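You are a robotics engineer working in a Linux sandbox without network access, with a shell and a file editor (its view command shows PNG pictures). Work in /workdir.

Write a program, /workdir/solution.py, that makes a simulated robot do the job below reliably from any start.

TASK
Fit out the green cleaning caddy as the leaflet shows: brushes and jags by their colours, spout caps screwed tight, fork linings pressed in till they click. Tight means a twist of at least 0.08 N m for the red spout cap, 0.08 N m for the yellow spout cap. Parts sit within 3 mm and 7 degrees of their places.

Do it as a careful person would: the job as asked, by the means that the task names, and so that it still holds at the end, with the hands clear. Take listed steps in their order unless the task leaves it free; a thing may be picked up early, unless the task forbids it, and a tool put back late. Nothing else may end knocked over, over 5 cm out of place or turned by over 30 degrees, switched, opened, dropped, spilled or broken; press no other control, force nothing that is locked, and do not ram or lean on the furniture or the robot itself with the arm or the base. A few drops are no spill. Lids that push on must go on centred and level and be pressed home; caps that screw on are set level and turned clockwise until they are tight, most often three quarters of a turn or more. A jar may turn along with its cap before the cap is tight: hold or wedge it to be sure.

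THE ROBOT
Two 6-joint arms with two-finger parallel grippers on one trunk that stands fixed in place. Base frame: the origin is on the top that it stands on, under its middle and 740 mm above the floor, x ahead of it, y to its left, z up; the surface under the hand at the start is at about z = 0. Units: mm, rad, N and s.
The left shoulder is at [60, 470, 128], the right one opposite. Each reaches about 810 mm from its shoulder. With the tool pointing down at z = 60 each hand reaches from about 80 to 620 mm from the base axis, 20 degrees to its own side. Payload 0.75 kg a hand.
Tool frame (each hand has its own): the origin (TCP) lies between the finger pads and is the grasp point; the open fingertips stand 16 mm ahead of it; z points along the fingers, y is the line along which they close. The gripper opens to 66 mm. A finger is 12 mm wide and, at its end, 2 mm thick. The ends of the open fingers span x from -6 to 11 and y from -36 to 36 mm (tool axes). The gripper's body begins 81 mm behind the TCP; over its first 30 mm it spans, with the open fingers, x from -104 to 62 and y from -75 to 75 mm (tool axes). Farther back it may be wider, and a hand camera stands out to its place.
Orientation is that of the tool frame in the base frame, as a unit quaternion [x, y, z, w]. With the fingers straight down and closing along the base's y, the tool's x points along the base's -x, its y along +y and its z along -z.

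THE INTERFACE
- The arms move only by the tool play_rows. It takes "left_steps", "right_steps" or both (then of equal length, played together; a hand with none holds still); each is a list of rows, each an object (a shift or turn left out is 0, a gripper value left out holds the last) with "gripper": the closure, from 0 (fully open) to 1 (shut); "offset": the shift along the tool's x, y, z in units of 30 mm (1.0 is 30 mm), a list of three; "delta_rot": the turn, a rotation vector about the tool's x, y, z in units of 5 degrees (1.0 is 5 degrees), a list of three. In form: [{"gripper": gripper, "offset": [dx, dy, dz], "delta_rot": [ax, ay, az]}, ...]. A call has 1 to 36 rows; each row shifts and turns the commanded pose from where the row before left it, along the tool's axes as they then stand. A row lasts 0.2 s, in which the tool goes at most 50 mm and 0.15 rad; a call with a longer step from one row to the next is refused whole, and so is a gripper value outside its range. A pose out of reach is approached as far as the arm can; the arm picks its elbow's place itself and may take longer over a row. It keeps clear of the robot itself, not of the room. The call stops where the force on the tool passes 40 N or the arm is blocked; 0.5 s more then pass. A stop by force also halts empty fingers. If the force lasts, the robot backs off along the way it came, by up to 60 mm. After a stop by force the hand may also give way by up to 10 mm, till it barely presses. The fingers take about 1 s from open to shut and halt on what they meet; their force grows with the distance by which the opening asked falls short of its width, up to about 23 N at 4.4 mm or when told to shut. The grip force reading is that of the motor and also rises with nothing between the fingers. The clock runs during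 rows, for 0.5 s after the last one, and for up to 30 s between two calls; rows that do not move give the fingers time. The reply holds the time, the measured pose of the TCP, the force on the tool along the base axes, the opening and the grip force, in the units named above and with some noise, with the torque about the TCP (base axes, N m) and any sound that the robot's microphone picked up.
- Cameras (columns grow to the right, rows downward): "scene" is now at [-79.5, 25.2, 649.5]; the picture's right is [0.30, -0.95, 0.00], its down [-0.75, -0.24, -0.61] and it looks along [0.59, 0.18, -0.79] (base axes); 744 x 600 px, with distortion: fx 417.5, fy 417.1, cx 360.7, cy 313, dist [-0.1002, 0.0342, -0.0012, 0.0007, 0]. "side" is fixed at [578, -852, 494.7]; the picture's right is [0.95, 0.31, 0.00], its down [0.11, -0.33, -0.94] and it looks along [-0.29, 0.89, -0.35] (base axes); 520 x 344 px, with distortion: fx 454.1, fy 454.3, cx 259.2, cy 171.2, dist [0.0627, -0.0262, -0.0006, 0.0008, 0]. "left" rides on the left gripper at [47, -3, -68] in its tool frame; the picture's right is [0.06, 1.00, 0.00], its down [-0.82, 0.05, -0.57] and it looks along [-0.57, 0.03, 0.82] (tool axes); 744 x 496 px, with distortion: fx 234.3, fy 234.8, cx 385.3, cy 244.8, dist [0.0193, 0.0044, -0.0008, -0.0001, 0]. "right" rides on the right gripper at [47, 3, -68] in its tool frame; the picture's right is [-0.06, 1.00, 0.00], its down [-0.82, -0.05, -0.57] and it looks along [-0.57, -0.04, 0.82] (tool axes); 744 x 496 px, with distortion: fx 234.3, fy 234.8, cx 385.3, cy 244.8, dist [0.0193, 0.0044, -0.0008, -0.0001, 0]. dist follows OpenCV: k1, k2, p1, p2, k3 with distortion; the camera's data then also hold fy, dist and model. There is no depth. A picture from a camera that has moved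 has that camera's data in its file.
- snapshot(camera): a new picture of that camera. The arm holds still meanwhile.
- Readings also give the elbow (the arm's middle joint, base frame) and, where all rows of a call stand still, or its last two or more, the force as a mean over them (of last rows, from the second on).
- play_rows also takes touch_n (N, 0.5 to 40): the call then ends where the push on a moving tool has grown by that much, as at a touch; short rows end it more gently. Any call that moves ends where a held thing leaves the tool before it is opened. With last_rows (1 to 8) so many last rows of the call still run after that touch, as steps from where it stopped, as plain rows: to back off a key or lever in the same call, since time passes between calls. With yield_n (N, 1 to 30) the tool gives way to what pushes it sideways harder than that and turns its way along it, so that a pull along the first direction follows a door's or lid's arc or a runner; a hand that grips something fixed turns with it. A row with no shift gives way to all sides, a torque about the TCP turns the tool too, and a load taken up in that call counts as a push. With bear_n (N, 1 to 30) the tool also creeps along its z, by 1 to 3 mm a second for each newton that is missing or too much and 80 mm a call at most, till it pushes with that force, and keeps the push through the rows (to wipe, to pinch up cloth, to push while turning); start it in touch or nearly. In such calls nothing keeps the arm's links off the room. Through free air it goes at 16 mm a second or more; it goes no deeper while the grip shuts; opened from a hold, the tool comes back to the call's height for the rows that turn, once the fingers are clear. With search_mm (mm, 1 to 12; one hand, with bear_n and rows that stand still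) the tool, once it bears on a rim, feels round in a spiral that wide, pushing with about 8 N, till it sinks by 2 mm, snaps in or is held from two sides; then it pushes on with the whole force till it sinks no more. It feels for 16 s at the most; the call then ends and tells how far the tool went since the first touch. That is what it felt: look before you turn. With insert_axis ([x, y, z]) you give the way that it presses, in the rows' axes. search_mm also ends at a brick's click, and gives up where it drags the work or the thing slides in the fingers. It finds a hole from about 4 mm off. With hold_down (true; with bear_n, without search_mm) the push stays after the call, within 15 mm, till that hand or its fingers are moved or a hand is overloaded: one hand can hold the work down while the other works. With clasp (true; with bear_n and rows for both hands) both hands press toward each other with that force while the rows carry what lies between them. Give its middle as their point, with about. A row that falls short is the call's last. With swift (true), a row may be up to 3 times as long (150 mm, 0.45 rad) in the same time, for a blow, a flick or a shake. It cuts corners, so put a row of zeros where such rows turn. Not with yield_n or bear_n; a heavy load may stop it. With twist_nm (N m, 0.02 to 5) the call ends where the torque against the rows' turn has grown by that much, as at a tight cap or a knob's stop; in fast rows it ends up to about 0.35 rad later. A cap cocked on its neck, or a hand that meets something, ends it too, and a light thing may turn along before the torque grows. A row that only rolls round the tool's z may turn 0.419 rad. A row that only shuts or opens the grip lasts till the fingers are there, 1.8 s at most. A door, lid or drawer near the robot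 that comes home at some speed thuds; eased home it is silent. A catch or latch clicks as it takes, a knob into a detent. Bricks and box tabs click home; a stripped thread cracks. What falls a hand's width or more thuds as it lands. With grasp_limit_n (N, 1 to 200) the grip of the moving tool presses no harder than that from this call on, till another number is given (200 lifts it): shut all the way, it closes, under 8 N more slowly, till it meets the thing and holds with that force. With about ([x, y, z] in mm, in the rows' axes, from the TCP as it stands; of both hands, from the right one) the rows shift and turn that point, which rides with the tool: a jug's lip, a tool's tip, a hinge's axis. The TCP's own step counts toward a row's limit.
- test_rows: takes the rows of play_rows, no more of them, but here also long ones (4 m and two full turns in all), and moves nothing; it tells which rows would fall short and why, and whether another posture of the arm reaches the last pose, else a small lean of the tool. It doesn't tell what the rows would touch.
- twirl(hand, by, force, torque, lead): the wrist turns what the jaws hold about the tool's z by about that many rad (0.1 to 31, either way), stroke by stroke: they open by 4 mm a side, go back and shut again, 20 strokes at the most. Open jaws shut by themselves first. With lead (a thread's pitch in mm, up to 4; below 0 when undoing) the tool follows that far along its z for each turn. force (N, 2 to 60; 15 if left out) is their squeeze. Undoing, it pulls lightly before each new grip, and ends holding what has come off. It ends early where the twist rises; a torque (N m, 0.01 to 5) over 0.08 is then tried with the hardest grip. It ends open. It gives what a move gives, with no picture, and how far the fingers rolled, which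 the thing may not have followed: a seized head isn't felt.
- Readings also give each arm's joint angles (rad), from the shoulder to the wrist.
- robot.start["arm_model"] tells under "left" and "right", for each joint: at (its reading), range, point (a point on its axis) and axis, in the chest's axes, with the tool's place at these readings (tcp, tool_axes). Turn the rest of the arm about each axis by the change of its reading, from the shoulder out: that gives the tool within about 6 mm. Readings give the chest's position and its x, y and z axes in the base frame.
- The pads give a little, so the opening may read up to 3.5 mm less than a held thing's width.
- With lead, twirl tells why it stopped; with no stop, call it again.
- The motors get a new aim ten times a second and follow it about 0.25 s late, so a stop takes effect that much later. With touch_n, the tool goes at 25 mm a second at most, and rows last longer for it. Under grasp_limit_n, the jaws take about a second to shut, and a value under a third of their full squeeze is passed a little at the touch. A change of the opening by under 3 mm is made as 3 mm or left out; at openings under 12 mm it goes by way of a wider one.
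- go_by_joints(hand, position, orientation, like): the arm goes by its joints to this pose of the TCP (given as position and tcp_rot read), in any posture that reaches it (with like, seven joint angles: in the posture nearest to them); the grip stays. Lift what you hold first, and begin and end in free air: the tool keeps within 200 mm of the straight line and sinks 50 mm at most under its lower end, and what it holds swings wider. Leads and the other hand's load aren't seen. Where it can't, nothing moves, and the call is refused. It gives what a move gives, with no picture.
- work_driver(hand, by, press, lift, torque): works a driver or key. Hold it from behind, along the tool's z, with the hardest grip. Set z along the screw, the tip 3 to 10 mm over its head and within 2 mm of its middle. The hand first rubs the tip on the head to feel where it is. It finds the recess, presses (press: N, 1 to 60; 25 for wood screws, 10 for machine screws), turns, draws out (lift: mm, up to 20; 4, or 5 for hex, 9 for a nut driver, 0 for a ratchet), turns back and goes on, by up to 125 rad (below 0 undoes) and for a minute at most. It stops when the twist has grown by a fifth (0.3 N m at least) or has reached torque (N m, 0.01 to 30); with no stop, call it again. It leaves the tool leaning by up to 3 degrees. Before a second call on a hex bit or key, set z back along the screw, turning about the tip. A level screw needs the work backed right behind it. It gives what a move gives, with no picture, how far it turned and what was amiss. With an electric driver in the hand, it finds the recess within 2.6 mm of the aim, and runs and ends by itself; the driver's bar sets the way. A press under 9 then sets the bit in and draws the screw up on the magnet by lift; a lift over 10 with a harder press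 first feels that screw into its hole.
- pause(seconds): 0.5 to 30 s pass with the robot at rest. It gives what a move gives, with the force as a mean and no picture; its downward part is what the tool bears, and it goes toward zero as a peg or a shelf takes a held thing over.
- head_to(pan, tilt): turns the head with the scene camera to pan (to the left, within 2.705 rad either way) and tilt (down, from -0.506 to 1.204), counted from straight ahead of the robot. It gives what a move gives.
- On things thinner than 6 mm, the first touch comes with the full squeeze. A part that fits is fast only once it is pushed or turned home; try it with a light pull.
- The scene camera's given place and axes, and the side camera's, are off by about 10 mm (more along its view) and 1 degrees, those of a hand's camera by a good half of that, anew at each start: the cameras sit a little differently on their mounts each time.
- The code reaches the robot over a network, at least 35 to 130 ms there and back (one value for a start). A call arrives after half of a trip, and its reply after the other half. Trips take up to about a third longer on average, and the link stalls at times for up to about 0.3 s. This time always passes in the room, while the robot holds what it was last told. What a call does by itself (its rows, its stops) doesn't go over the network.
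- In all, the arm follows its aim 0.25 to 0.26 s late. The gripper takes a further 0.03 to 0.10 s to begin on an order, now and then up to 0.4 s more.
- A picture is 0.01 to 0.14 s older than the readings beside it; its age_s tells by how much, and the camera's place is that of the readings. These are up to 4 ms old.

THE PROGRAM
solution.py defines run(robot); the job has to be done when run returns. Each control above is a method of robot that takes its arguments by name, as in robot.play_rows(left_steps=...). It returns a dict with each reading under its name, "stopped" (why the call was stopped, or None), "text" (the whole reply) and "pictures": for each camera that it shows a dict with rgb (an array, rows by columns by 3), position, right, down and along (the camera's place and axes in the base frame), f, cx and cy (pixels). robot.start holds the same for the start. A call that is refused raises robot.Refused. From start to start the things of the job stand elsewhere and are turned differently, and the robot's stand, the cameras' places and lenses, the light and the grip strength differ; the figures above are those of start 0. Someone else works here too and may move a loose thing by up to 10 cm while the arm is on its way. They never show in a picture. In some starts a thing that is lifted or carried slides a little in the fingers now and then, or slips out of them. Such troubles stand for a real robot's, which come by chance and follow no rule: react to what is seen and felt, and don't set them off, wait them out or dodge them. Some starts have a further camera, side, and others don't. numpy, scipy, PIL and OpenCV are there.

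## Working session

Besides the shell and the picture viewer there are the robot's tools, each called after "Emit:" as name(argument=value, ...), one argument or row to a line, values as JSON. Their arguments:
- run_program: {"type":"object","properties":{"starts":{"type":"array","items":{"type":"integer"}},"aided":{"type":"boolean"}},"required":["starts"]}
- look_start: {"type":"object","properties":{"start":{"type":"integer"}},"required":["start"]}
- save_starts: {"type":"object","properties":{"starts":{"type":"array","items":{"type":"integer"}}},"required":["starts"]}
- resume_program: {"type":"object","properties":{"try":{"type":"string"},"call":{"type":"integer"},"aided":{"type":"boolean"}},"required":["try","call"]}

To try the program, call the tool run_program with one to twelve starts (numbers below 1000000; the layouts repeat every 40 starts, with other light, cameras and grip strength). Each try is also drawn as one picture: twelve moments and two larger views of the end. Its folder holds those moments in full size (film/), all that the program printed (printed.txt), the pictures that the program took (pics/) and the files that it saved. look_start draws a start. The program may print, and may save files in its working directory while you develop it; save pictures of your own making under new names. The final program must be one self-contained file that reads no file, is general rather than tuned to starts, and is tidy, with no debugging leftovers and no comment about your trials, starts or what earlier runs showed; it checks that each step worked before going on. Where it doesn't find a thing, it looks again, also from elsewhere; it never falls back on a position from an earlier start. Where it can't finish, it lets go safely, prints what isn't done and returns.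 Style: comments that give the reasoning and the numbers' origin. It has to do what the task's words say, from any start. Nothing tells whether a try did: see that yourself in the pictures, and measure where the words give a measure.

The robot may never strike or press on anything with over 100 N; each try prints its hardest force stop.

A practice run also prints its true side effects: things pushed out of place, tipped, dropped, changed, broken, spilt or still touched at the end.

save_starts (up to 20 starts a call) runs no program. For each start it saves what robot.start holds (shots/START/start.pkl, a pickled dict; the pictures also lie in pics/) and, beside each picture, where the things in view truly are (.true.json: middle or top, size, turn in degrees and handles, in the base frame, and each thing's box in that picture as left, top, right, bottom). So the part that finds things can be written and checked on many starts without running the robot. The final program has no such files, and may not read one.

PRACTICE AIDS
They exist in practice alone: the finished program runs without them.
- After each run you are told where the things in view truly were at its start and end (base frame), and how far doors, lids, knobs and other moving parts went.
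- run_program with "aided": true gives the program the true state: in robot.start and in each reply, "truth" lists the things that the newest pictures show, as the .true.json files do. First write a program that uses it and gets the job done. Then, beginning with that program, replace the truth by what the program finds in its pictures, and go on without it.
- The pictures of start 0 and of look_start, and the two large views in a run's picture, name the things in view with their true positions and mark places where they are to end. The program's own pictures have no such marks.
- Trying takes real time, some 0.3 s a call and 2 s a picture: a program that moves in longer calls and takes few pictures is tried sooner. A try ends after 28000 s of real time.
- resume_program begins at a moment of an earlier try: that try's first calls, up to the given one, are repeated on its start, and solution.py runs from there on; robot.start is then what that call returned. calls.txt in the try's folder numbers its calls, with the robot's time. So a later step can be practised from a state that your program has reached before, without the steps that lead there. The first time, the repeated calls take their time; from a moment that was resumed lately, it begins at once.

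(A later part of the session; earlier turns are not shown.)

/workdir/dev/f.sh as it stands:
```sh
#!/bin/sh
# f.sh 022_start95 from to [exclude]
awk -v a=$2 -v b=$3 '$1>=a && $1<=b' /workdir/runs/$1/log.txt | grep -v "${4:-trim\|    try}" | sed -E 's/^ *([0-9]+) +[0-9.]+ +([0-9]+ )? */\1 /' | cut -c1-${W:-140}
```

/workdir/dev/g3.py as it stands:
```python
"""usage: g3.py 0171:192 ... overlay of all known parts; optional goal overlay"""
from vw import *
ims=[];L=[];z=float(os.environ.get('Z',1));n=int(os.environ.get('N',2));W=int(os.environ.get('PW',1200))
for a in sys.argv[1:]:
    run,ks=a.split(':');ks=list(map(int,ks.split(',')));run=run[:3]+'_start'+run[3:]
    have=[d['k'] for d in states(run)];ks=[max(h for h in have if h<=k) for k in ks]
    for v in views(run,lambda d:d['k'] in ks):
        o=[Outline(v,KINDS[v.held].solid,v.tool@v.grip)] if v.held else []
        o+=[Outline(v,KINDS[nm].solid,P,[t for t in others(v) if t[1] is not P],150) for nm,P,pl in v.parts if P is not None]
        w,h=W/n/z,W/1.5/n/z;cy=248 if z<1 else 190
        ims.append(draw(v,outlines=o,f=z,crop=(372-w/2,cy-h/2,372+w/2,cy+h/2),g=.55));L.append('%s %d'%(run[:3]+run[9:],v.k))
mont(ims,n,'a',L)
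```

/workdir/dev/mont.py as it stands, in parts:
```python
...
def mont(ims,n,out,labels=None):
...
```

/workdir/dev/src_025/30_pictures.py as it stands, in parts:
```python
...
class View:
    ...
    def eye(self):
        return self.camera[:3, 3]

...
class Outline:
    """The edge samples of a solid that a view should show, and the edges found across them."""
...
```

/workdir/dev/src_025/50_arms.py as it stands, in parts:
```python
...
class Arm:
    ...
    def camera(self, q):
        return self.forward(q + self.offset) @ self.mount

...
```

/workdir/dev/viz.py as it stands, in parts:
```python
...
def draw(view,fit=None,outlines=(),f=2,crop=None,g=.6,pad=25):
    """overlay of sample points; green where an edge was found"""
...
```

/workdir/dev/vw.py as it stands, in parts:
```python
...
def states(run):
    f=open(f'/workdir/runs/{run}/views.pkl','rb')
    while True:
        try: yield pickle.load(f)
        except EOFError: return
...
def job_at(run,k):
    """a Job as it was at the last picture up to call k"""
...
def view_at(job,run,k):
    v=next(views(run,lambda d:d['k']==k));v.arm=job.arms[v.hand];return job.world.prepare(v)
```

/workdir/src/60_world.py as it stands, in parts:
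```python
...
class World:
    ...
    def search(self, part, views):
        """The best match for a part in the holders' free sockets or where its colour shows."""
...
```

```bash
cd /workdir/dev; grep -h "trim\|loose\|SLID" ../runs/028_start140/log.txt | awk '$1>180 && $1<345' | cut -c1-110; W=170 ./f.sh 028_start141 610 647 '    try'; W=170 ./f.sh 028_start141 840 910 '    try\|feel'
```

```text
 183  227.6    26   trim 0.60 40 [-0.01  0.18 -0.12] [ 0.07  0.08 -0.06] -0.00
 191  236.6    26   trim 0.84 185 [-0.03  0.4  -1.31] [-0.13 -0.22  0.03] -0.01
 205  250.2    26   trim 0.77 267 [ 0.03  0.06 -1.17] [ 0.08 -0.15  0.02] -0.08
 205  250.2    26   loose 0.78 267 [ 0.01  0.04 -1.17] [ 0.08 -0.15  0.06]
 209  254.4    27   trim 0.87 82 [ 0.73  0.   -0.17] [ 0.01 -0.14  0.04] 0.02
 215  260.7    28   trim 0.39 40 [-0.22 -0.    0.08] [-0.01  0.03 -0.03] -0.01
 221  267.9    28   trim 0.84 167 [ 0.29 -1.4  -0.79] [ 0.38  0.03 -0.03] -0.11
 235  281.2    28   trim 0.99 268 [-0.93  0.04 -0.25] [ 0.03  0.03 -0.12] 0.03
 239  286.0    29   trim 1.00 51 [-0.8 -0.   0.2] [-0.01  0.16 -0.02] -0.02
 245  292.2    29   trim 0.00 0 [0. 0. 0.] [0. 0. 0.] 0.00
 251  298.7    30   trim 0.57 372 [-0.5   2.31 -1.  ] [-0.07 -0.61 -0.4 ] -0.40
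 251  298.7    30   loose 0.83 378 [-1.41  4.95 -2.39] [ 0.07 -1.75 -0.06]
 251  298.7    30   SLID
 263  312.7    30   trim 0.76 357 [-1.63  0.63 -2.38] [ 0.16 -1.47  0.05] -1.05
 263  312.7    30   loose 0.79 361 [-3.83 -0.05 -1.14] [ 0.01 -2.78 -0.01]
 274  326.0    30   trim 0.76 357 [-1.7   0.88 -2.63] [ 0.24 -1.53  0.06] -1.14
 274  326.0    30   loose 0.77 362 [-4.    0.67 -1.12] [ 0.01 -2.87 -0.02]
 285  339.6    31   trim 0.75 357 [-1.35  1.49 -3.13] [ 0.33 -1.65  0.04] -1.17
 285  339.6    31   loose 0.78 359 [-3.68  1.74 -1.43] [-0.05 -2.97 -0.03]
 297  361.1    33   trim 0.00 0 [0. 0. 0.] [0. 0. 0.] 0.00
 305  368.5    33   trim 0.00 0 [0. 0. 0.] [0. 0. 0.] 0.00
 309  374.4    34   trim 0.63 344 [-0.9  -0.52 -0.08] [0.   0.29 0.13] -0.03
 309  374.4    34   loose 1.00 319 [-1.69 -5.28 -0.07] [0.04 0.01 0.13]
 309  374.4    34   SLID
 313  382.1    36   trim 0.00 0 [0. 0. 0.] [0. 0. 0.] 0.00
 319  388.5    37   trim 0.00 0 [0. 0. 0.] [0. 0. 0.] 0.00
 327  401.7    37   trim 0.83 11 [ 0.08  0.   -0.  ] [ 0.   -0.01  0.02] -0.00
 341  415.5    38   trim 0.95 165 [-0.02 -0.09  0.15] [-0.09 -0.05 -0.17] 0.07
613 trim 0.86 120 [ 0.72 -0.27 -0.5 ] [ 0.    0.17 -0.09] -0.28
613 confirm fork 0.85 (445.3,545.2,84.7 t0.8 a172 y0.1) err 0.3,0.2,-0.3 t0
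613 together 3 0.82 (444.8,545.3,84.9 t0.3 a-171 y0.0) err -0.2,0.3,-0.1 t0
613 pick fork left 0.7 (447.8,549.8,106.8 t14.7 a-179 y0.4) (0, 0, 83) 38.0 skew0
618 at part [0.1 0.5 1.1 | 0.1 0.1 -0.0]
619 trim 0.87 58 [ 0.35 -0.31  0.14] [-0.13  0.02 -0.15] 0.02
619 confirm fork 0.77 (445.0,545.0,84.9 t0.1 a141 y0.0) err 0.0,0.0,-0.1 t0
619 together 3 0.81 (445.2,545.0,84.9 t0.2 a168 y-0.0) err 0.2,0.0,-0.1 t0
619 shifted [-0.3 -0.3 -0.1 | 0.1 0.0 0.1]
622 shut 15.2 of 16.0 [-0.3 0.1 0.6 | 0.1 0.0 -0.0]
624 carry True (310.8,81.5,20.1 t0.0 a0 y0.4) (316.0,81.5,112.5 t15.0 a-179 y0.4)
627 trim 0.98 160 [ 0.26 -0.03 -0.19] [-0.05 -0.02 -0.1 ] -0.03
627 grip 0.45 0.55 [-1.5 0.1 0.6 | 0.1 -0.8 1.1] [-0.2 -2.5 11.4 | 1.7 3.6 1.9]
632 feel r0.0 level 64.0 [-0.04  0.67 61.81] [-1.3  1.6 12.8]
633 feel r1.0 level 66.0 [-0.59  2.04 62.08] [ 2.5 -0.7  6.5]
634 feel r1.4 level 67.1 [-0.9   1.48 61.88] [-0.3 -0.4  7.6]
635 feel r1.8 level 68.7 [-1.89  2.11 62.19] [-3.   4.3  2.4]
636 feel r2.2 level 68.0 [-1.7   1.26 61.88] [ 2.5 -3.1  5.9]
637 feel r2.6 level 68.9 [-2.47  2.46 61.89] [-2.1  4.6  5.9]
638 feel r3.0 level 69.7 [-1.42  0.5  61.74] [ 2.4 -3.7  4.5]
639 feel r3.4 level 69.9 [-2.72  2.75 62.03] [0.2 0.8 4.9]
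640 feel r3.8 level 70.4 [-1.1  -0.5  61.83] [ 3.7 -6.5  4.5]
641 feel r4.2 level 70.6 [-2.93  3.6  61.86] [-2.4  4.6  2.3]
642 feel r4.6 level 69.8 [-0.11 -1.12 61.15] [ 2.5 -5.1  1.7]
643 feel r5.0 level 68.8 [-5.18  2.97 61.03] [-1.3  3.2  3.2]
643 down False [-5.2 3.0 61.0 | 0.9 0.3 -0.5] [-1.3  3.2  3.2]
646 trim 0.97 159 [ 0.19 -0.15 -0.27] [-0.1   0.03 -0.11] -0.03
646 grip 0.45 0.66 [-0.5 0.3 0.6 | -0.4 0.2 -0.8] [-3.0 -0.1 11.8 | 1.0 14.1 1.7]
841 trim 0.96 204 [0.25 0.75 0.  ] [-0.09  0.02 -0.06] 0.09
841 grip 0.59 0.80 [-0.1 -0.0 -0.2 | 0.0 5.4 -0.9] [-1.2 0.0 -1.2 | 0.7 16.2 -0.4]
905 down False [8.8 0.6 31.6 | -1.0 -0.9 0.7] [2.8 0.6 1.8]
908 trim 0.99 165 [-0.34  0.35  0.02] [ 0.01 -0.03  0.01] 0.01
908 grip 0.75 0.93 [0.1 0.2 0.4 | 1.0 3.2 -0.7] [-1.2 -0.1 -0.2 | 0.4 20.4 0.5]
```

```bash
cd /workdir/dev; Z=1.0 N=2 PW=1480 python3 g3.py 028140:251,263 028141:636,646
```

```text
(no output)
```

View /workdir/pics/a.png

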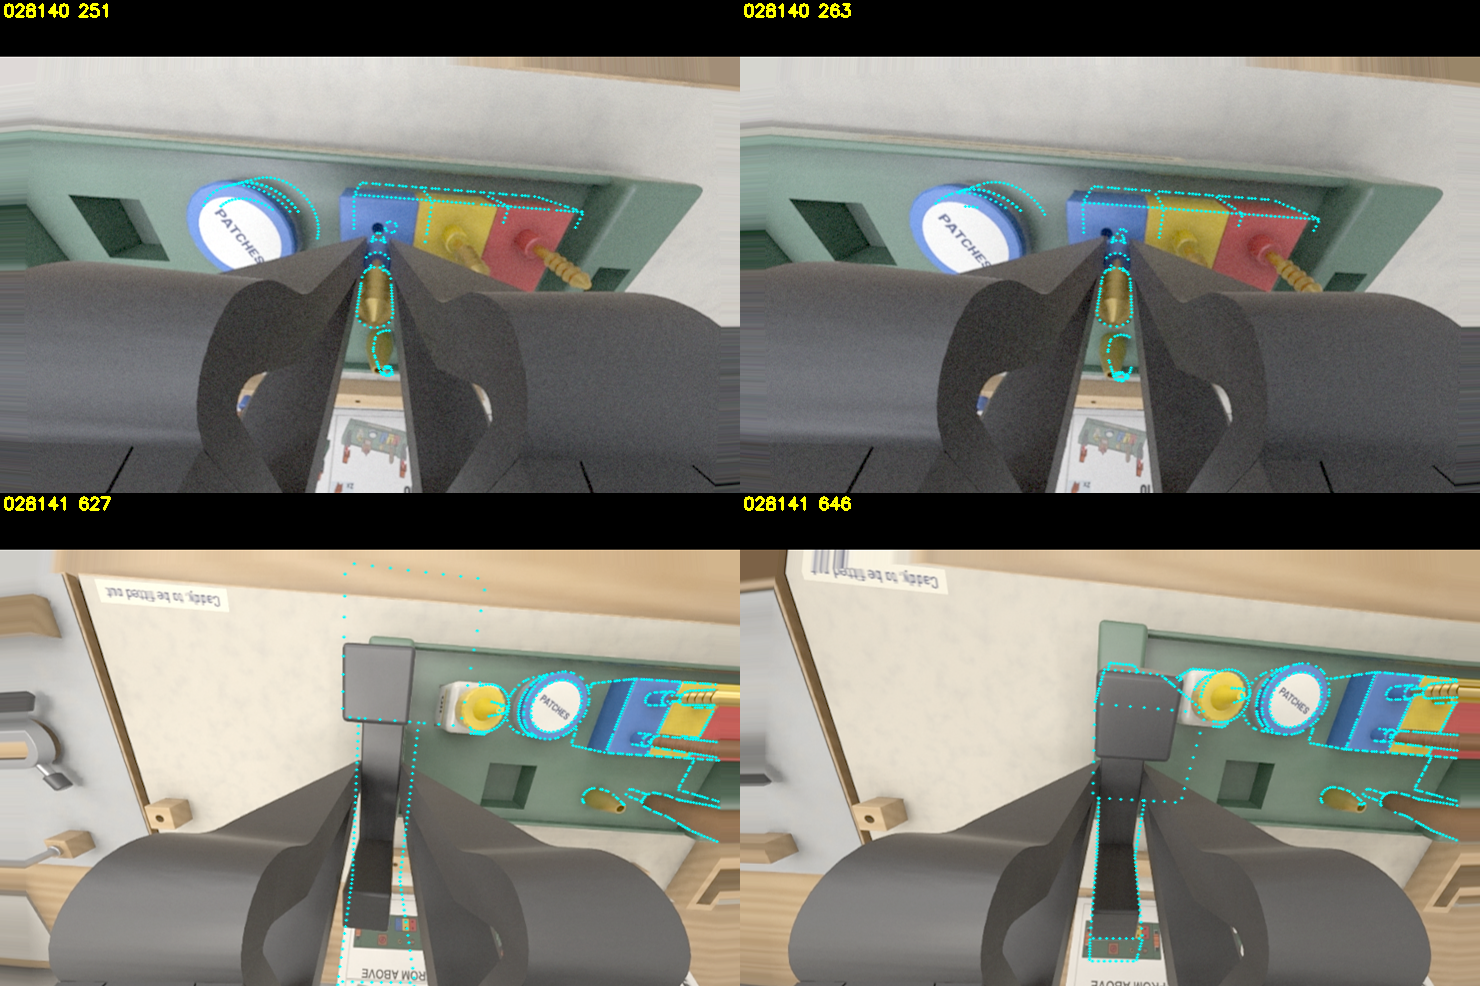

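```bash
cd /workdir/runs; grep -B2 "SLID" 0[12]*_start*/log.txt | cut -c1-150 | grep -v '^--' | awk 'NR%3!=0' | tail -60; echo; grep -h " grip " 02[2368]_start*/log.txt | sed -E 's/.*grip ([0-9.]+) ([0-9.]+) \[.*\] \[(.*) (.*) (.*) \| (.*) (.*) (.*)\]/\1 \2 \5 \7/' | awk '$2>$1+0.08 && ($3>6)' | sort -k3 -n | tr '\n' ';'
```

```text
023_start107/log.txt- 314  374.4    46   trim 0.77 170 [-1.43 -2.18 -1.97] [ 0.64 -0.22 -0.03] -0.04
023_start107/log.txt- 314  374.4    46   loose 0.85 174 [-1.94 -3.38 -2.84] [ 0.54 -0.53 -0.07]
023_start107/log.txt- 528  629.6    60   trim 0.85 229 [-1.06  3.48 -1.92] [ 0.33 -0.24 -0.3 ] -0.17
023_start107/log.txt- 528  629.6    60   loose 0.85 228 [-1.25  3.61 -1.86] [ 0.3  -0.34 -0.28]
023_start107/log.txt- 858 1169.3    74   trim 0.78 246 [ 1.84 -0.57 -2.7 ] [ 0.12 -0.14  0.23] -0.40
023_start107/log.txt- 858 1169.3    74   loose 0.88 304 [ 3.02 -2.25 -0.41] [-0.03  0.05  0.29]
024_start44/log.txt- 452  794.4    50   trim 0.78 172 [-1.12 -1.27  1.74] [-0.23 -0.04 -0.3 ] 0.01
024_start44/log.txt- 452  794.4    50   loose 0.87 172 [-1.33 -3.33  1.58] [-0.05 -0.17 -0.28]
024_start44/log.txt- 483  895.1    50   trim 0.79 400 [-1.48  2.98 -0.26] [ 0.01 -0.22  0.3 ] -0.52
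024_start44/log.txt- 483  895.1    50   loose 0.82 400 [-2.16  3.39 -0.72] [-0.1  -0.45  0.3 ]
026_start57/log.txt-1605 2147.7   298   trim 0.77 155 [ 0.5  -0.62  0.31] [0.17 0.36 0.17] -0.15
026_start57/log.txt-1605 2147.7   298   loose 0.85 155 [ 7.37 -8.28 -0.83] [ 0.39  0.24 -0.09]
026_start57/log.txt-1612 2156.5   298   trim 0.33 173 [-3.05  2.65  0.52] [-0.01  0.36 -0.67] 0.05
026_start57/log.txt-1612 2156.5   298   loose 0.84 206 [-4.14  6.95 -1.05] [-0.65  0.57 -1.15]
026_start57/log.txt-1843 2433.6   339   trim 0.80 290 [ 3.53  0.44 -0.02] [0.83 0.1  0.9 ] -0.25
026_start57/log.txt-1843 2433.6   339   loose 0.82 292 [ 4.56  1.48 -0.41] [0.61 0.43 1.02]
026_start59/log.txt- 825 1054.7   116   trim 0.64 160 [ 0.35  0.11 -0.02] [ 0.24  0.29 -0.12] -0.08
026_start59/log.txt- 825 1054.7   116   loose 0.91 161 [ 4.6   4.23 -0.94] [-0.19 -0.19  0.61]
026_start59/log.txt- 900 1146.1   121   trim 0.80 243 [-2.15 -3.25 -1.44] [-0.13  0.53 -0.42] -0.05
026_start59/log.txt- 900 1146.1   121   loose 0.84 243 [-4.97 -4.7  -0.63] [ 0.02  0.18 -0.53]
026_start60/log.txt- 475  665.2   180   trim 0.68 187 [1.22 1.15 0.16] [0.19 0.21 0.27] -0.08
026_start60/log.txt- 475  665.2   180   loose 0.84 190 [2.69 4.5  0.38] [-0.25  0.49  0.49]
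026_start60/log.txt- 484  675.8   184   trim 0.80 345 [-3.64 -3.31 -2.1 ] [ 0.48 -0.15 -0.49] -0.29
026_start60/log.txt- 484  675.8   184   loose 0.83 345 [-5.68 -3.65 -1.34] [ 0.5  -0.87 -0.66]
026_start61/log.txt- 346  418.1    47   trim 0.76 307 [ 2.89 -0.68 -0.15] [-0.02  0.2  -0.11] -0.13
026_start61/log.txt- 346  418.1    47   loose 0.82 310 [ 4.67 -2.39  0.51] [ 0.48  0.53 -0.49]
027_start66/log.txt- 581  797.3   169   trim 0.19 399 [ 0.41  0.62 -0.29] [-0.07 -0.23  0.94] -0.09
027_start66/log.txt- 581  797.3   169   loose 0.81 400 [0.53 4.54 0.03] [-0.16 -0.    5.58]
028_start135/log.txt- 965 1297.0    97   trim 0.73 167 [ 0.64  1.34 -0.19] [-0.02  0.04  0.29] -0.05
028_start135/log.txt- 965 1297.0    97   loose 0.82 168 [3.91 3.25 0.37] [-0.08  0.21 -0.13]
028_start140/log.txt- 251  298.7    30   trim 0.57 372 [-0.5   2.31 -1.  ] [-0.07 -0.61 -0.4 ] -0.40
028_start140/log.txt- 251  298.7    30   loose 0.83 378 [-1.41  4.95 -2.39] [ 0.07 -1.75 -0.06]
028_start140/log.txt- 309  374.4    34   trim 0.63 344 [-0.9  -0.52 -0.08] [0.   0.29 0.13] -0.03
028_start140/log.txt- 309  374.4    34   loose 1.00 319 [-1.69 -5.28 -0.07] [0.04 0.01 0.13]

 756  940.7 STOP twirl the grip shut on nothing;0.75 0.92 6.4 0.1;0.58 0.86 6.7 -0.6;0.58 0.90 6.8 -2.3;0.37 0.77 7.8 0.3;0.50 0.92 8.8 1.6;0.59 0.79 9.1 2.3;0.73 0.90 10.3 -0.9;0.45 0.54 10.9 -20.6;0.46 0.93 10.9 -1.4;0.45 0.55 11.4 3.6;0.21 0.33 11.7 -16.7;0.49 0.68 11.7 15.5;0.45 0.66 11.8 14.1;0.48 0.83 11.8 0.1;0.37 0.80 14.3 1.5;0.64 0.92 14.5 -2.0;0.47 0.62 16.9 -15.9;
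```

```bash
cd /workdir/dev; cat viz.py | head -50; cat > t1.py <<'E'
from vw import *
import core
ims=[];L=[]
for run,k,k0 in (('028_start140',251,245),('028_start135',965,950)):
    job=job_at(run,k);W=job.world;v=view_at(job,run,k)
    d0=[d for d in states(run) if d['k']<=k0][-1]
    a=v.arm;a.trim=np.eye(4);v.camera=a.camera(v.q)
    for P in (d0['caddy'],):
        o=[Outline(v,CADDY,P,[],600)]
        ims.append(draw(v,outlines=o,f=2,crop=(0,0,744,330),g=.55));L.append(run)
mont(ims,1,'a',L)
E
python3 t1.py; sed -n '/^class Outline/,/^class Patches/p;/^class Fit/,$p' ../src/30_pictures.py
```

```text
from core import *
from mont import *
def draw(view,fit=None,outlines=(),f=2,crop=None,g=.6,pad=25):
    """overlay of sample points; green where an edge was found"""
    pts=[];k=0
    if fit is not None:
        for o in fit.outlines.values():
            if o.view is view: pts+=[(p,h) for p,h in zip(view.project(apply(fit.pose,o.points)),fit.hits[k:k+len(o.uv)])]
            k+=len(o.uv)
    for o in outlines: pts+=[(p,-1) for p in o.uv]
    x0,y0,x1,y1=0,0,*view.size
    if crop=='auto' and pts:
        P=np.array([p for p,h in pts]);c=(P.min(0)+P.max(0))/2;r=(P.max(0)-P.min(0)).max()/2+pad
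        crop=(c[0]-r,c[1]-r,c[0]+r,c[1]+r)
    if crop is not None and crop!='auto': x0,y0,x1,y1=crop
    if f>30: f=f/(x1-x0)
    M=np.array([[f,0,-x0*f],[0,f,-y0*f]],float)
    im=cv2.warpAffine(gam(view.rgb,g),M,(int(round((x1-x0)*f)),int(round((y1-y0)*f))),flags=cv2.INTER_CUBIC)
    for p,h in pts:
        c=(0,255,255) if h<0 else (0,255,0) if h>.2 else (255,0,0)
        cv2.circle(im,tuple(np.round((p-(x0,y0))*f*16).astype(int)),14,c,-1,cv2.LINE_AA,4)
    return im
def ortho(v,O,a,b,ra,rb,s,grid=10,g=.55,lab=2):
    """picture laid on the plane O+u*a+w*b; u runs right, w runs up"""
    u=np.arange(ra[0],ra[1],1/s);w=np.arange(rb[1],rb[0],-1/s)
    P=np.asarray(O,float)+u[None,:,None]*np.asarray(a)+w[:,None,None]*np.asarray(b);uv=v.project(P).astype(np.float32)
    im=cv2.remap(gam(v.rgb,g),uv[...,0],uv[...,1],cv2.INTER_CUBIC);o=im.copy()
    for k in range(int(np.ceil(ra[0]/grid)),int(ra[1]/grid)+1):
        x=int(round((k*grid-ra[0])*s));cv2.line(o,(x,0),(x,len(w)),(0,255,255) if k else (255,0,0))
        if k%lab==0: cv2.putText(im,'%g'%(k*grid),(x-8,10),0,.35,(0,0,255));cv2.putText(o,'%g'%(k*grid),(x-8,10),0,.35,(0,0,255))
    for k in range(int(np.ceil(rb[0]/grid)),int(rb[1]/grid)+1):
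        y=int(round((rb[1]-k*grid)*s));cv2.line(o,(0,y),(len(u),y),(0,255,255) if k else (255,0,0))
        if k%lab==0: cv2.putText(im,'%g'%(k*grid),(0,y+3),0,.35,(0,0,255));cv2.putText(o,'%g'%(k*grid),(0,y+3),0,.35,(0,0,255))
    return cv2.addWeighted(im,.7,o,.3,0)
class Outline:
    """The edge samples of a solid that a view should show, and the edges found across them."""

    def __init__(self, view, solid, pose, others=(), limit=400):
        self.view = view
        shown = solid.seen_from(apply(inv(pose), view.eye))
        shown = shown[view.shows(apply(pose, solid.edges.points[shown]), others)]
        ends = [view.project(apply(pose, solid.edges.points[shown] + s * solid.edges.spans[shown])) for s in (-0.5, 0.5)]
        # Samples are thinned to an even pitch in the picture, 3 px at the closest.
        run = np.cumsum(np.minimum(np.linalg.norm(ends[1] - ends[0], axis=1), 8.0))
        pitch = max(3.0, run[-1] / limit) if len(run) else 1.0
        keep = np.diff(np.floor(run / pitch), prepend=0) > 0
        self.points = solid.edges.points[shown[keep]]
        self.uv = (ends[0] + ends[1])[keep] / 2
        self.along = unit((ends[1] - ends[0])[keep])
        self.across = self.along[:, ::-1] * (1, -1)
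        outward = unit(solid.edges.face1 + solid.edges.face2)[shown[keep]]
        self.swelling = ((view.project(apply(pose, self.points + outward)) - self.uv) * self.across).sum(1)  # px per mm

    def scan(self, reach):
        """Contrast across each sample, pixel by pixel out to reach, relative to the brightness."""
        self.offsets = np.arange(-reach, reach + 1.0)
        line = self.uv[:, None] + self.across[:, None] * np.arange(-reach - 1, reach + 2.0)[:, None]
        colours = np.mean([self.view.sample(line + s * self.along[:, None]) for s in (-1.5, -0.5, 0.5, 1.5)], 0)
        self.slope = np.linalg.norm(colours[:, 2:] - colours[:, :-2], axis=2)
        self.contrast = self.slope / (colours[:, 1:-1].mean(2) + 40)

    def peaks(self):
        """The edges along each scan: their offsets to a fraction of a pixel, and their weights."""
        left, middle, right = self.slope[:, :-2], self.slope[:, 1:-1], self.slope[:, 2:]
        is_peak = (middle > left) & (middle >= right)
        fraction = (right - left) / np.maximum(2 * (2 * middle - left - right), 1e-6)
        return self.offsets[1:-1] + np.where(is_peak, fraction, 0), is_peak * edge_weight(self.contrast[:, 1:-1])

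    def best_shift(self, reach):
        """The shift in the picture that puts most samples on an edge."""
        self.scan(int(reach * 1.42) + 1)
        grid = np.array(list(itertools.product(range(-reach, reach + 1), repeat=2)))
        columns = np.round(grid @ self.across.T - self.offsets[0]).astype(int)
        support = edge_weight(self.contrast)[np.arange(len(self.uv)), columns].mean(1)
        return grid[np.argmax(support * (1 - 0.1 * (grid ** 2).sum(1) / reach ** 2))]

    def misses(self, pose):
        """How far each sample lies across its scan when the solid has this pose."""
        return ((self.view.project(apply(pose, self.points)) - self.uv) * self.across).sum(1)


class Patches:
class Fit:
    """The pose place(x) of a solid that best explains the edges in some views.

    `spread` is the expected size of each parameter, and `search` is how many pixels the first
    guess may be off. The first view counts as exact; each other one may be off by a pixel or two,
    the less the more alike the arm's postures were.
    The solid may also look a little stouter or slimmer than it is drawn here. One edge sample
    scatters by 0.3 px, but neighbours err together, so `noise` is more where the guess is good.
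    """

    SIZE_SLACK = 0.2  # mm

    def __init__(self, views, solid, place, spread, others=(), search=0, reaches=(6, 4, 3), limit=400, noise=0.5):
        self.place, self.free, self.noise = place, len(spread), noise
        slacks = [min(2, 0.5 + 4 * np.abs(view.q - views[0].q).max()) if view.arm is views[0].arm else 2 for view in views[1:]]
        self.spread = np.r_[spread, self.SIZE_SLACK, np.repeat(slacks, 2)]
        self.x = np.zeros(len(self.spread))
        self.information = np.zeros((len(self.x), len(self.x)))
        for reach in ([0] if search else []) + list(reaches):
            outlines = [Outline(view, solid, self.pose, others, limit) for view in views]
            self.outlines = {k: outline for k, outline in enumerate(outlines) if len(outline.uv) >= 6}
            if not self.outlines:
                self.support, self.count = 0.0, 0
                break
            if reach == 0:
                wanted = np.concatenate([o.across @ o.best_shift(search) for o in self.outlines.values()])
                self._solve(wanted[:, None], np.ones((len(wanted), 1)), [np.inf] * 2, 0.05)
                continue
            for outline in self.outlines.values():
                outline.scan(reach + 1)
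            offsets, weights = map(np.vstack, zip(*(outline.peaks() for outline in self.outlines.values())))
            self._solve(offsets, weights, np.geomspace(reach * 0.7, max(0.6, reach * 0.2), 4), 1.0)

    @property
    def pose(self):
        return self.place(self.x[:self.free])

    @property
    def covariance(self):
        return np.linalg.inv(self.information + np.diag(self.spread ** -2.0))[:self.free, :self.free]

    @property
    def slips(self):
        return np.r_[0, 0, self.x[self.free + 1:]].reshape(-1, 2)

    def _misses(self, x):
        pose, swell, slips = self.place(x[:self.free]), x[self.free], np.r_[0, 0, x[self.free + 1:]].reshape(-1, 2)
        return np.concatenate([outline.misses(pose) + outline.swelling * swell + outline.across @ slips[k]
                               for k, outline in self.outlines.items()])

    def _solve(self, offsets, weights, scales, trust):
        """Gauss-Newton steps; each sample follows the likeliest edge within a shrinking scale."""
        now = self._misses(self.x)
        slopes = np.array([(self._misses(self.x + d) - now) / d.sum() for d in np.diag(self.spread * 0.01)]).T
        rows, prior = np.arange(len(now)), np.diag(self.spread ** -2.0)
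        for scale in scales:
            likely = weights * np.exp(-0.5 * ((offsets - now[:, None]) / scale) ** 2)
            choice = likely.argmax(1)
            weight = likely[rows, choice] * trust / self.noise ** 2
            self.information = slopes.T @ (slopes * weight[:, None])
            pull = slopes.T @ (weight * (offsets[rows, choice] - now)) - prior @ self.x
            change = np.linalg.solve(self.information + prior, pull)
            self.x, now = self.x + change, now + slopes @ change
        self.hits = (weights * (np.abs(offsets - now[:, None]) < 1.0)).max(1)
        self.support, self.count = self.hits.mean(), len(now)


def fit_freely(views, solid, pose, spread, others=(), about=(0, 0, 0), **options):
    """Fits shifts along and turns about the base axes; the turns go round the solid's point `about`."""
    pivot, back = pose @ shift(*about), inv(shift(*about))
    return Fit(views, solid, lambda x: nudged(pivot, x) @ back, spread, others, **options)
```

View /workdir/pics/a.png

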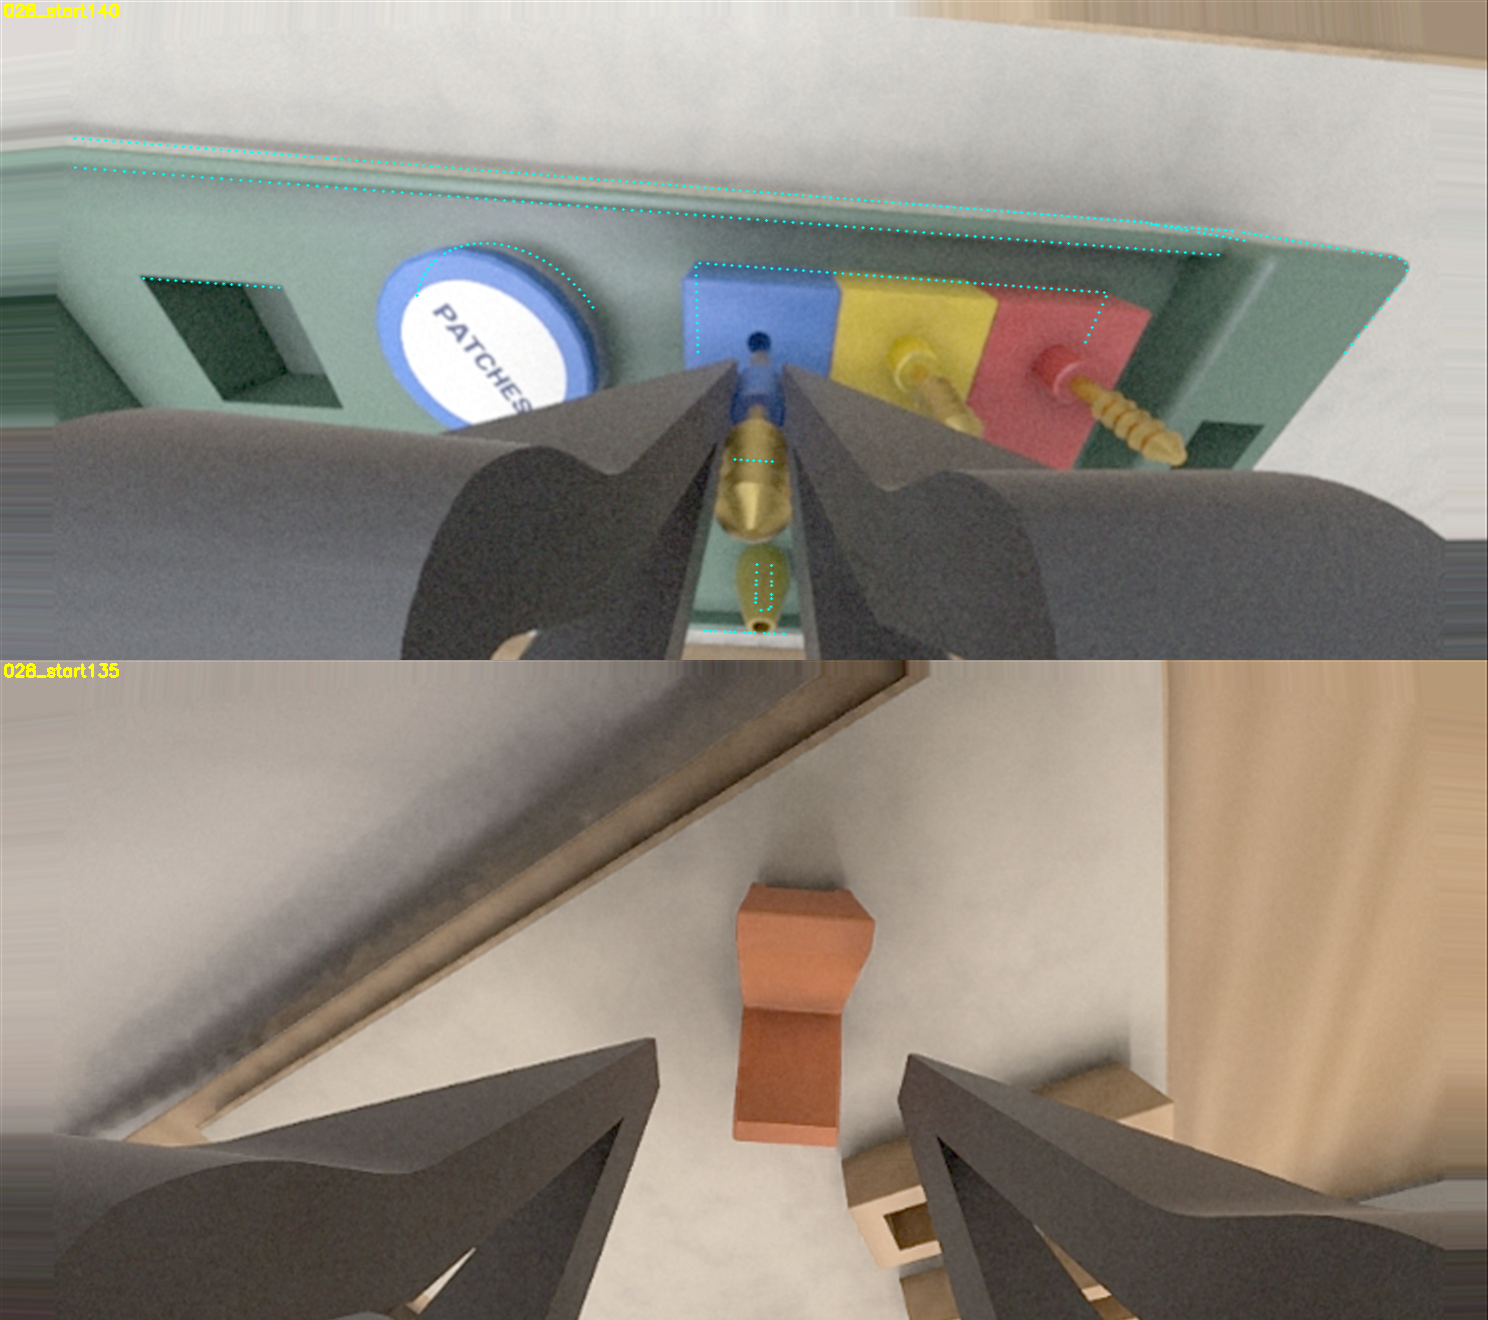

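```bash
cd /workdir/dev; cat > t2.py <<'E'
import glob,re,numpy as np
T=[];Lo=[]
for d in sorted(glob.glob('/workdir/runs/02[23678]_start*')):
    last=None
    for l in open(d+'/log.txt'):
        m=re.search(r'(trim|loose) (\d\.\d\d) (\d+) \[(.*?)\] \[(.*?)\]',l)
        if m:
            r=[float(m[2]),int(m[3]),*map(float,m[4].split()),*map(float,m[5].split())]
            if m[1]=='trim': T.append(r);last=r
            else: Lo.append(last+r)
T=np.array(T);Lo=np.array(Lo);np.set_printoptions(precision=2,suppress=True,linewidth=150)
for lo,hi in((.6,.7),(.7,.8),(.8,.9),(.9,1.1)):
    A=T[(T[:,0]>lo)&(T[:,0]<=hi)&(T[:,1]>80)]
    print(lo,len(A),'xy',np.percentile(np.hypot(A[:,2],A[:,3]),[50,90,99,100]),'z',np.percentile(abs(A[:,4]),[50,90,99,100]),'tilt',np.percentile(np.hypot(A[:,5],A[:,6]),[50,90,99,100]))
far=np.hypot(Lo[:,2],Lo[:,3])>3
acc=Lo[:,8]>np.maximum(.8,Lo[:,0]+np.where(far,-.02,.05))
print(len(Lo),acc.sum());print(Lo[acc][np.argsort(Lo[acc][:,8])])
E
python3 t2.py
```

```text
0.6 273 xy [1.09 2.26 3.86 5.68] z [0.41 1.18 2.03 3.23] tilt [0.27 0.71 1.27 1.49]
0.7 739 xy [0.9  2.23 3.5  4.98] z [0.42 1.17 2.51 3.13] tilt [0.23 0.6  1.04 1.68]
0.8 1679 xy [0.69 1.62 3.09 6.74] z [0.36 1.13 2.22 3.88] tilt [0.2  0.48 0.86 1.64]
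0.9 2757 xy [0.5  1.09 2.68 4.76] z [0.22 0.71 1.63 2.56] tilt [0.14 0.33 0.58 1.2 ]
715 76
[[  0.74 159.     0.37 ...  -0.67   0.55   0.15]
 [  0.19 399.     0.41 ...  -0.16  -0.     5.58]
 [  0.8  290.     3.53 ...   0.61   0.43   1.02]
 ...
 [  0.98 319.     1.23 ...   0.1   -0.01   0.07]
 [  0.98 218.     1.26 ...   0.1   -0.17   0.12]
 [  0.63 344.    -0.9  ...   0.04   0.01   0.13]]
```

```bash
cd /workdir/dev; sed -i 's/linewidth=150)/linewidth=150,threshold=99999)/; s/^print(len(Lo),acc.sum());.*/A=Lo[acc][np.argsort(Lo[acc][:,8])]\nfor a in A: print("%.2f %3d xy%.1f -> %.2f xy %.1f z %.1f tilt %.1f yaw %.1f"%(a[0],a[1],np.hypot(*a[2:4]),a[8],np.hypot(*a[10:12]),a[12],np.hypot(*a[13:15]),a[15]))/' t2.py; python3 t2.py | tail -76 | paste - - | cut -c1-140
```

```text
0.74 159 xy0.8 -> 0.81 xy 2.6 z 1.5 tilt 0.9 yaw 0.1	0.19 399 xy0.7 -> 0.81 xy 4.6 z 0.0 tilt 0.2 yaw 5.6
0.80 290 xy3.6 -> 0.82 xy 4.8 z -0.4 tilt 0.7 yaw 1.0	0.74 391 xy0.4 -> 0.82 xy 1.6 z -2.5 tilt 1.8 yaw -0.1
0.69 309 xy1.8 -> 0.82 xy 2.4 z -0.9 tilt 0.7 yaw 0.3	0.82 313 xy3.0 -> 0.82 xy 4.2 z 1.9 tilt 0.9 yaw -0.1
0.76 307 xy3.0 -> 0.82 xy 5.2 z 0.5 tilt 0.7 yaw -0.5	0.73 167 xy1.5 -> 0.82 xy 5.1 z 0.4 tilt 0.2 yaw -0.1
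0.73 316 xy0.7 -> 0.83 xy 1.3 z -0.1 tilt 0.1 yaw 0.0	0.80 345 xy4.9 -> 0.83 xy 6.8 z -1.3 tilt 1.0 yaw -0.7
0.74 387 xy0.5 -> 0.83 xy 2.3 z -1.0 tilt 0.2 yaw 0.1	0.76 189 xy3.9 -> 0.83 xy 2.8 z -2.8 tilt 0.1 yaw 0.1
0.76 313 xy0.7 -> 0.83 xy 1.2 z -0.1 tilt 0.1 yaw -0.0	0.76 349 xy1.6 -> 0.83 xy 2.7 z 1.1 tilt 0.7 yaw -0.1
0.57 372 xy2.4 -> 0.83 xy 5.1 z -2.4 tilt 1.8 yaw -0.1	0.75 389 xy1.2 -> 0.84 xy 2.0 z -2.2 tilt 1.5 yaw -0.1
0.84 228 xy3.1 -> 0.84 xy 3.4 z 0.1 tilt 0.4 yaw -0.4	0.33 173 xy4.0 -> 0.84 xy 8.1 z -1.1 tilt 0.9 yaw -1.1
0.80 243 xy3.9 -> 0.84 xy 6.8 z -0.6 tilt 0.2 yaw -0.5	0.69 348 xy0.5 -> 0.84 xy 3.5 z -0.5 tilt 0.6 yaw 0.2
0.78 162 xy1.0 -> 0.84 xy 2.0 z -0.1 tilt 0.5 yaw 0.3	0.77 392 xy1.6 -> 0.84 xy 2.6 z 0.5 tilt 0.5 yaw -0.1
0.68 187 xy1.7 -> 0.84 xy 5.2 z 0.4 tilt 0.6 yaw 0.5	0.74 386 xy0.6 -> 0.84 xy 2.4 z -0.9 tilt 0.2 yaw 0.1
0.72 400 xy2.0 -> 0.84 xy 2.6 z -0.0 tilt 0.4 yaw 1.2	0.85 360 xy3.7 -> 0.84 xy 4.3 z -0.9 tilt 0.9 yaw 0.2
0.73 173 xy1.7 -> 0.84 xy 2.4 z -0.3 tilt 0.1 yaw 0.0	0.70 394 xy1.7 -> 0.84 xy 1.1 z 0.1 tilt 0.3 yaw -0.0
0.53 399 xy1.4 -> 0.84 xy 3.3 z -0.1 tilt 0.2 yaw 0.0	0.78 339 xy0.4 -> 0.84 xy 3.7 z 1.0 tilt 0.2 yaw 0.0
0.77 170 xy2.6 -> 0.85 xy 3.9 z -2.8 tilt 0.8 yaw -0.1	0.76 322 xy0.8 -> 0.85 xy 1.5 z -0.1 tilt 0.1 yaw 0.0
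0.78 400 xy2.0 -> 0.85 xy 4.0 z 0.0 tilt 0.2 yaw 1.4	0.79 397 xy1.3 -> 0.85 xy 2.2 z 0.5 tilt 0.5 yaw 0.4
0.77 160 xy0.3 -> 0.85 xy 0.9 z -0.8 tilt 0.4 yaw -0.2	0.78 231 xy1.1 -> 0.85 xy 2.8 z 1.4 tilt 0.8 yaw 0.3
0.77 155 xy0.8 -> 0.85 xy 11.1 z -0.8 tilt 0.5 yaw -0.1	0.78 208 xy1.0 -> 0.85 xy 1.0 z -0.4 tilt 0.9 yaw 0.3
0.85 229 xy3.6 -> 0.85 xy 3.8 z -1.9 tilt 0.5 yaw -0.3	0.85 362 xy3.3 -> 0.85 xy 3.5 z -0.1 tilt 0.8 yaw -0.1
0.79 399 xy1.6 -> 0.85 xy 2.4 z -0.0 tilt 0.7 yaw -0.1	0.72 298 xy1.3 -> 0.86 xy 1.5 z -0.8 tilt 1.1 yaw -0.4
0.79 398 xy3.1 -> 0.86 xy 4.1 z 2.4 tilt 0.3 yaw -0.3	0.61 367 xy0.4 -> 0.86 xy 2.6 z 1.3 tilt 2.6 yaw -0.0
0.87 377 xy3.7 -> 0.86 xy 4.3 z 1.5 tilt 0.8 yaw -0.2	0.76 386 xy0.6 -> 0.86 xy 2.6 z -0.7 tilt 0.2 yaw 0.1
0.86 388 xy3.2 -> 0.86 xy 4.1 z -0.3 tilt 0.8 yaw 0.1	0.79 294 xy0.1 -> 0.86 xy 0.9 z -0.8 tilt 0.5 yaw -0.0
0.74 388 xy0.6 -> 0.86 xy 2.5 z -1.0 tilt 0.2 yaw 0.2	0.77 182 xy1.1 -> 0.87 xy 3.7 z 0.1 tilt 0.7 yaw 0.0
0.80 168 xy0.1 -> 0.87 xy 1.1 z -0.5 tilt 0.1 yaw 0.7	0.79 244 xy1.7 -> 0.87 xy 4.1 z 0.4 tilt 0.9 yaw 0.4
0.78 400 xy0.4 -> 0.87 xy 1.6 z 1.0 tilt 2.0 yaw -0.2	0.83 330 xy3.2 -> 0.88 xy 4.3 z 0.8 tilt 0.5 yaw 0.1
0.79 396 xy1.2 -> 0.88 xy 1.8 z -0.6 tilt 0.2 yaw 1.0	0.78 246 xy1.9 -> 0.88 xy 3.8 z -0.4 tilt 0.1 yaw 0.3
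0.75 342 xy1.2 -> 0.88 xy 2.2 z 0.7 tilt 2.2 yaw 0.1	0.73 238 xy0.5 -> 0.89 xy 2.7 z -0.2 tilt 0.5 yaw -0.3
0.47 292 xy3.3 -> 0.89 xy 1.8 z -1.4 tilt 0.2 yaw 0.0	0.77 155 xy0.2 -> 0.89 xy 0.7 z 0.1 tilt 0.4 yaw -0.2
0.80 253 xy0.3 -> 0.90 xy 0.6 z 0.3 tilt 0.3 yaw -0.0	0.77 394 xy0.8 -> 0.90 xy 0.6 z -0.1 tilt 0.6 yaw -0.1
0.64 160 xy0.4 -> 0.91 xy 6.2 z -0.9 tilt 0.3 yaw 0.6	0.74 199 xy0.6 -> 0.92 xy 0.9 z -1.4 tilt 0.3 yaw -0.1
0.70 207 xy0.6 -> 0.92 xy 3.0 z 0.0 tilt 0.6 yaw 0.6	0.94 247 xy3.1 -> 0.93 xy 3.2 z 0.6 tilt 0.1 yaw 0.3
0.95 184 xy3.2 -> 0.94 xy 3.4 z -0.2 tilt 0.1 yaw 0.0	0.78 195 xy0.1 -> 0.94 xy 0.6 z -1.3 tilt 0.3 yaw -0.2
0.94 182 xy3.1 -> 0.94 xy 3.2 z 0.3 tilt 0.1 yaw 0.0	0.79 168 xy0.2 -> 0.95 xy 0.7 z -1.5 tilt 0.4 yaw -0.1
0.74 220 xy0.1 -> 0.96 xy 0.4 z -1.4 tilt 0.4 yaw -0.0	0.97 219 xy3.1 -> 0.97 xy 3.2 z 0.3 tilt 0.1 yaw 0.1
0.72 400 xy1.9 -> 0.98 xy 1.0 z 0.3 tilt 0.2 yaw -0.0	0.98 319 xy3.1 -> 0.98 xy 3.3 z 0.4 tilt 0.1 yaw 0.1
0.98 218 xy3.0 -> 0.98 xy 3.3 z -0.0 tilt 0.2 yaw 0.1	0.63 344 xy1.0 -> 1.00 xy 5.5 z -0.1 tilt 0.0 yaw 0.1
```

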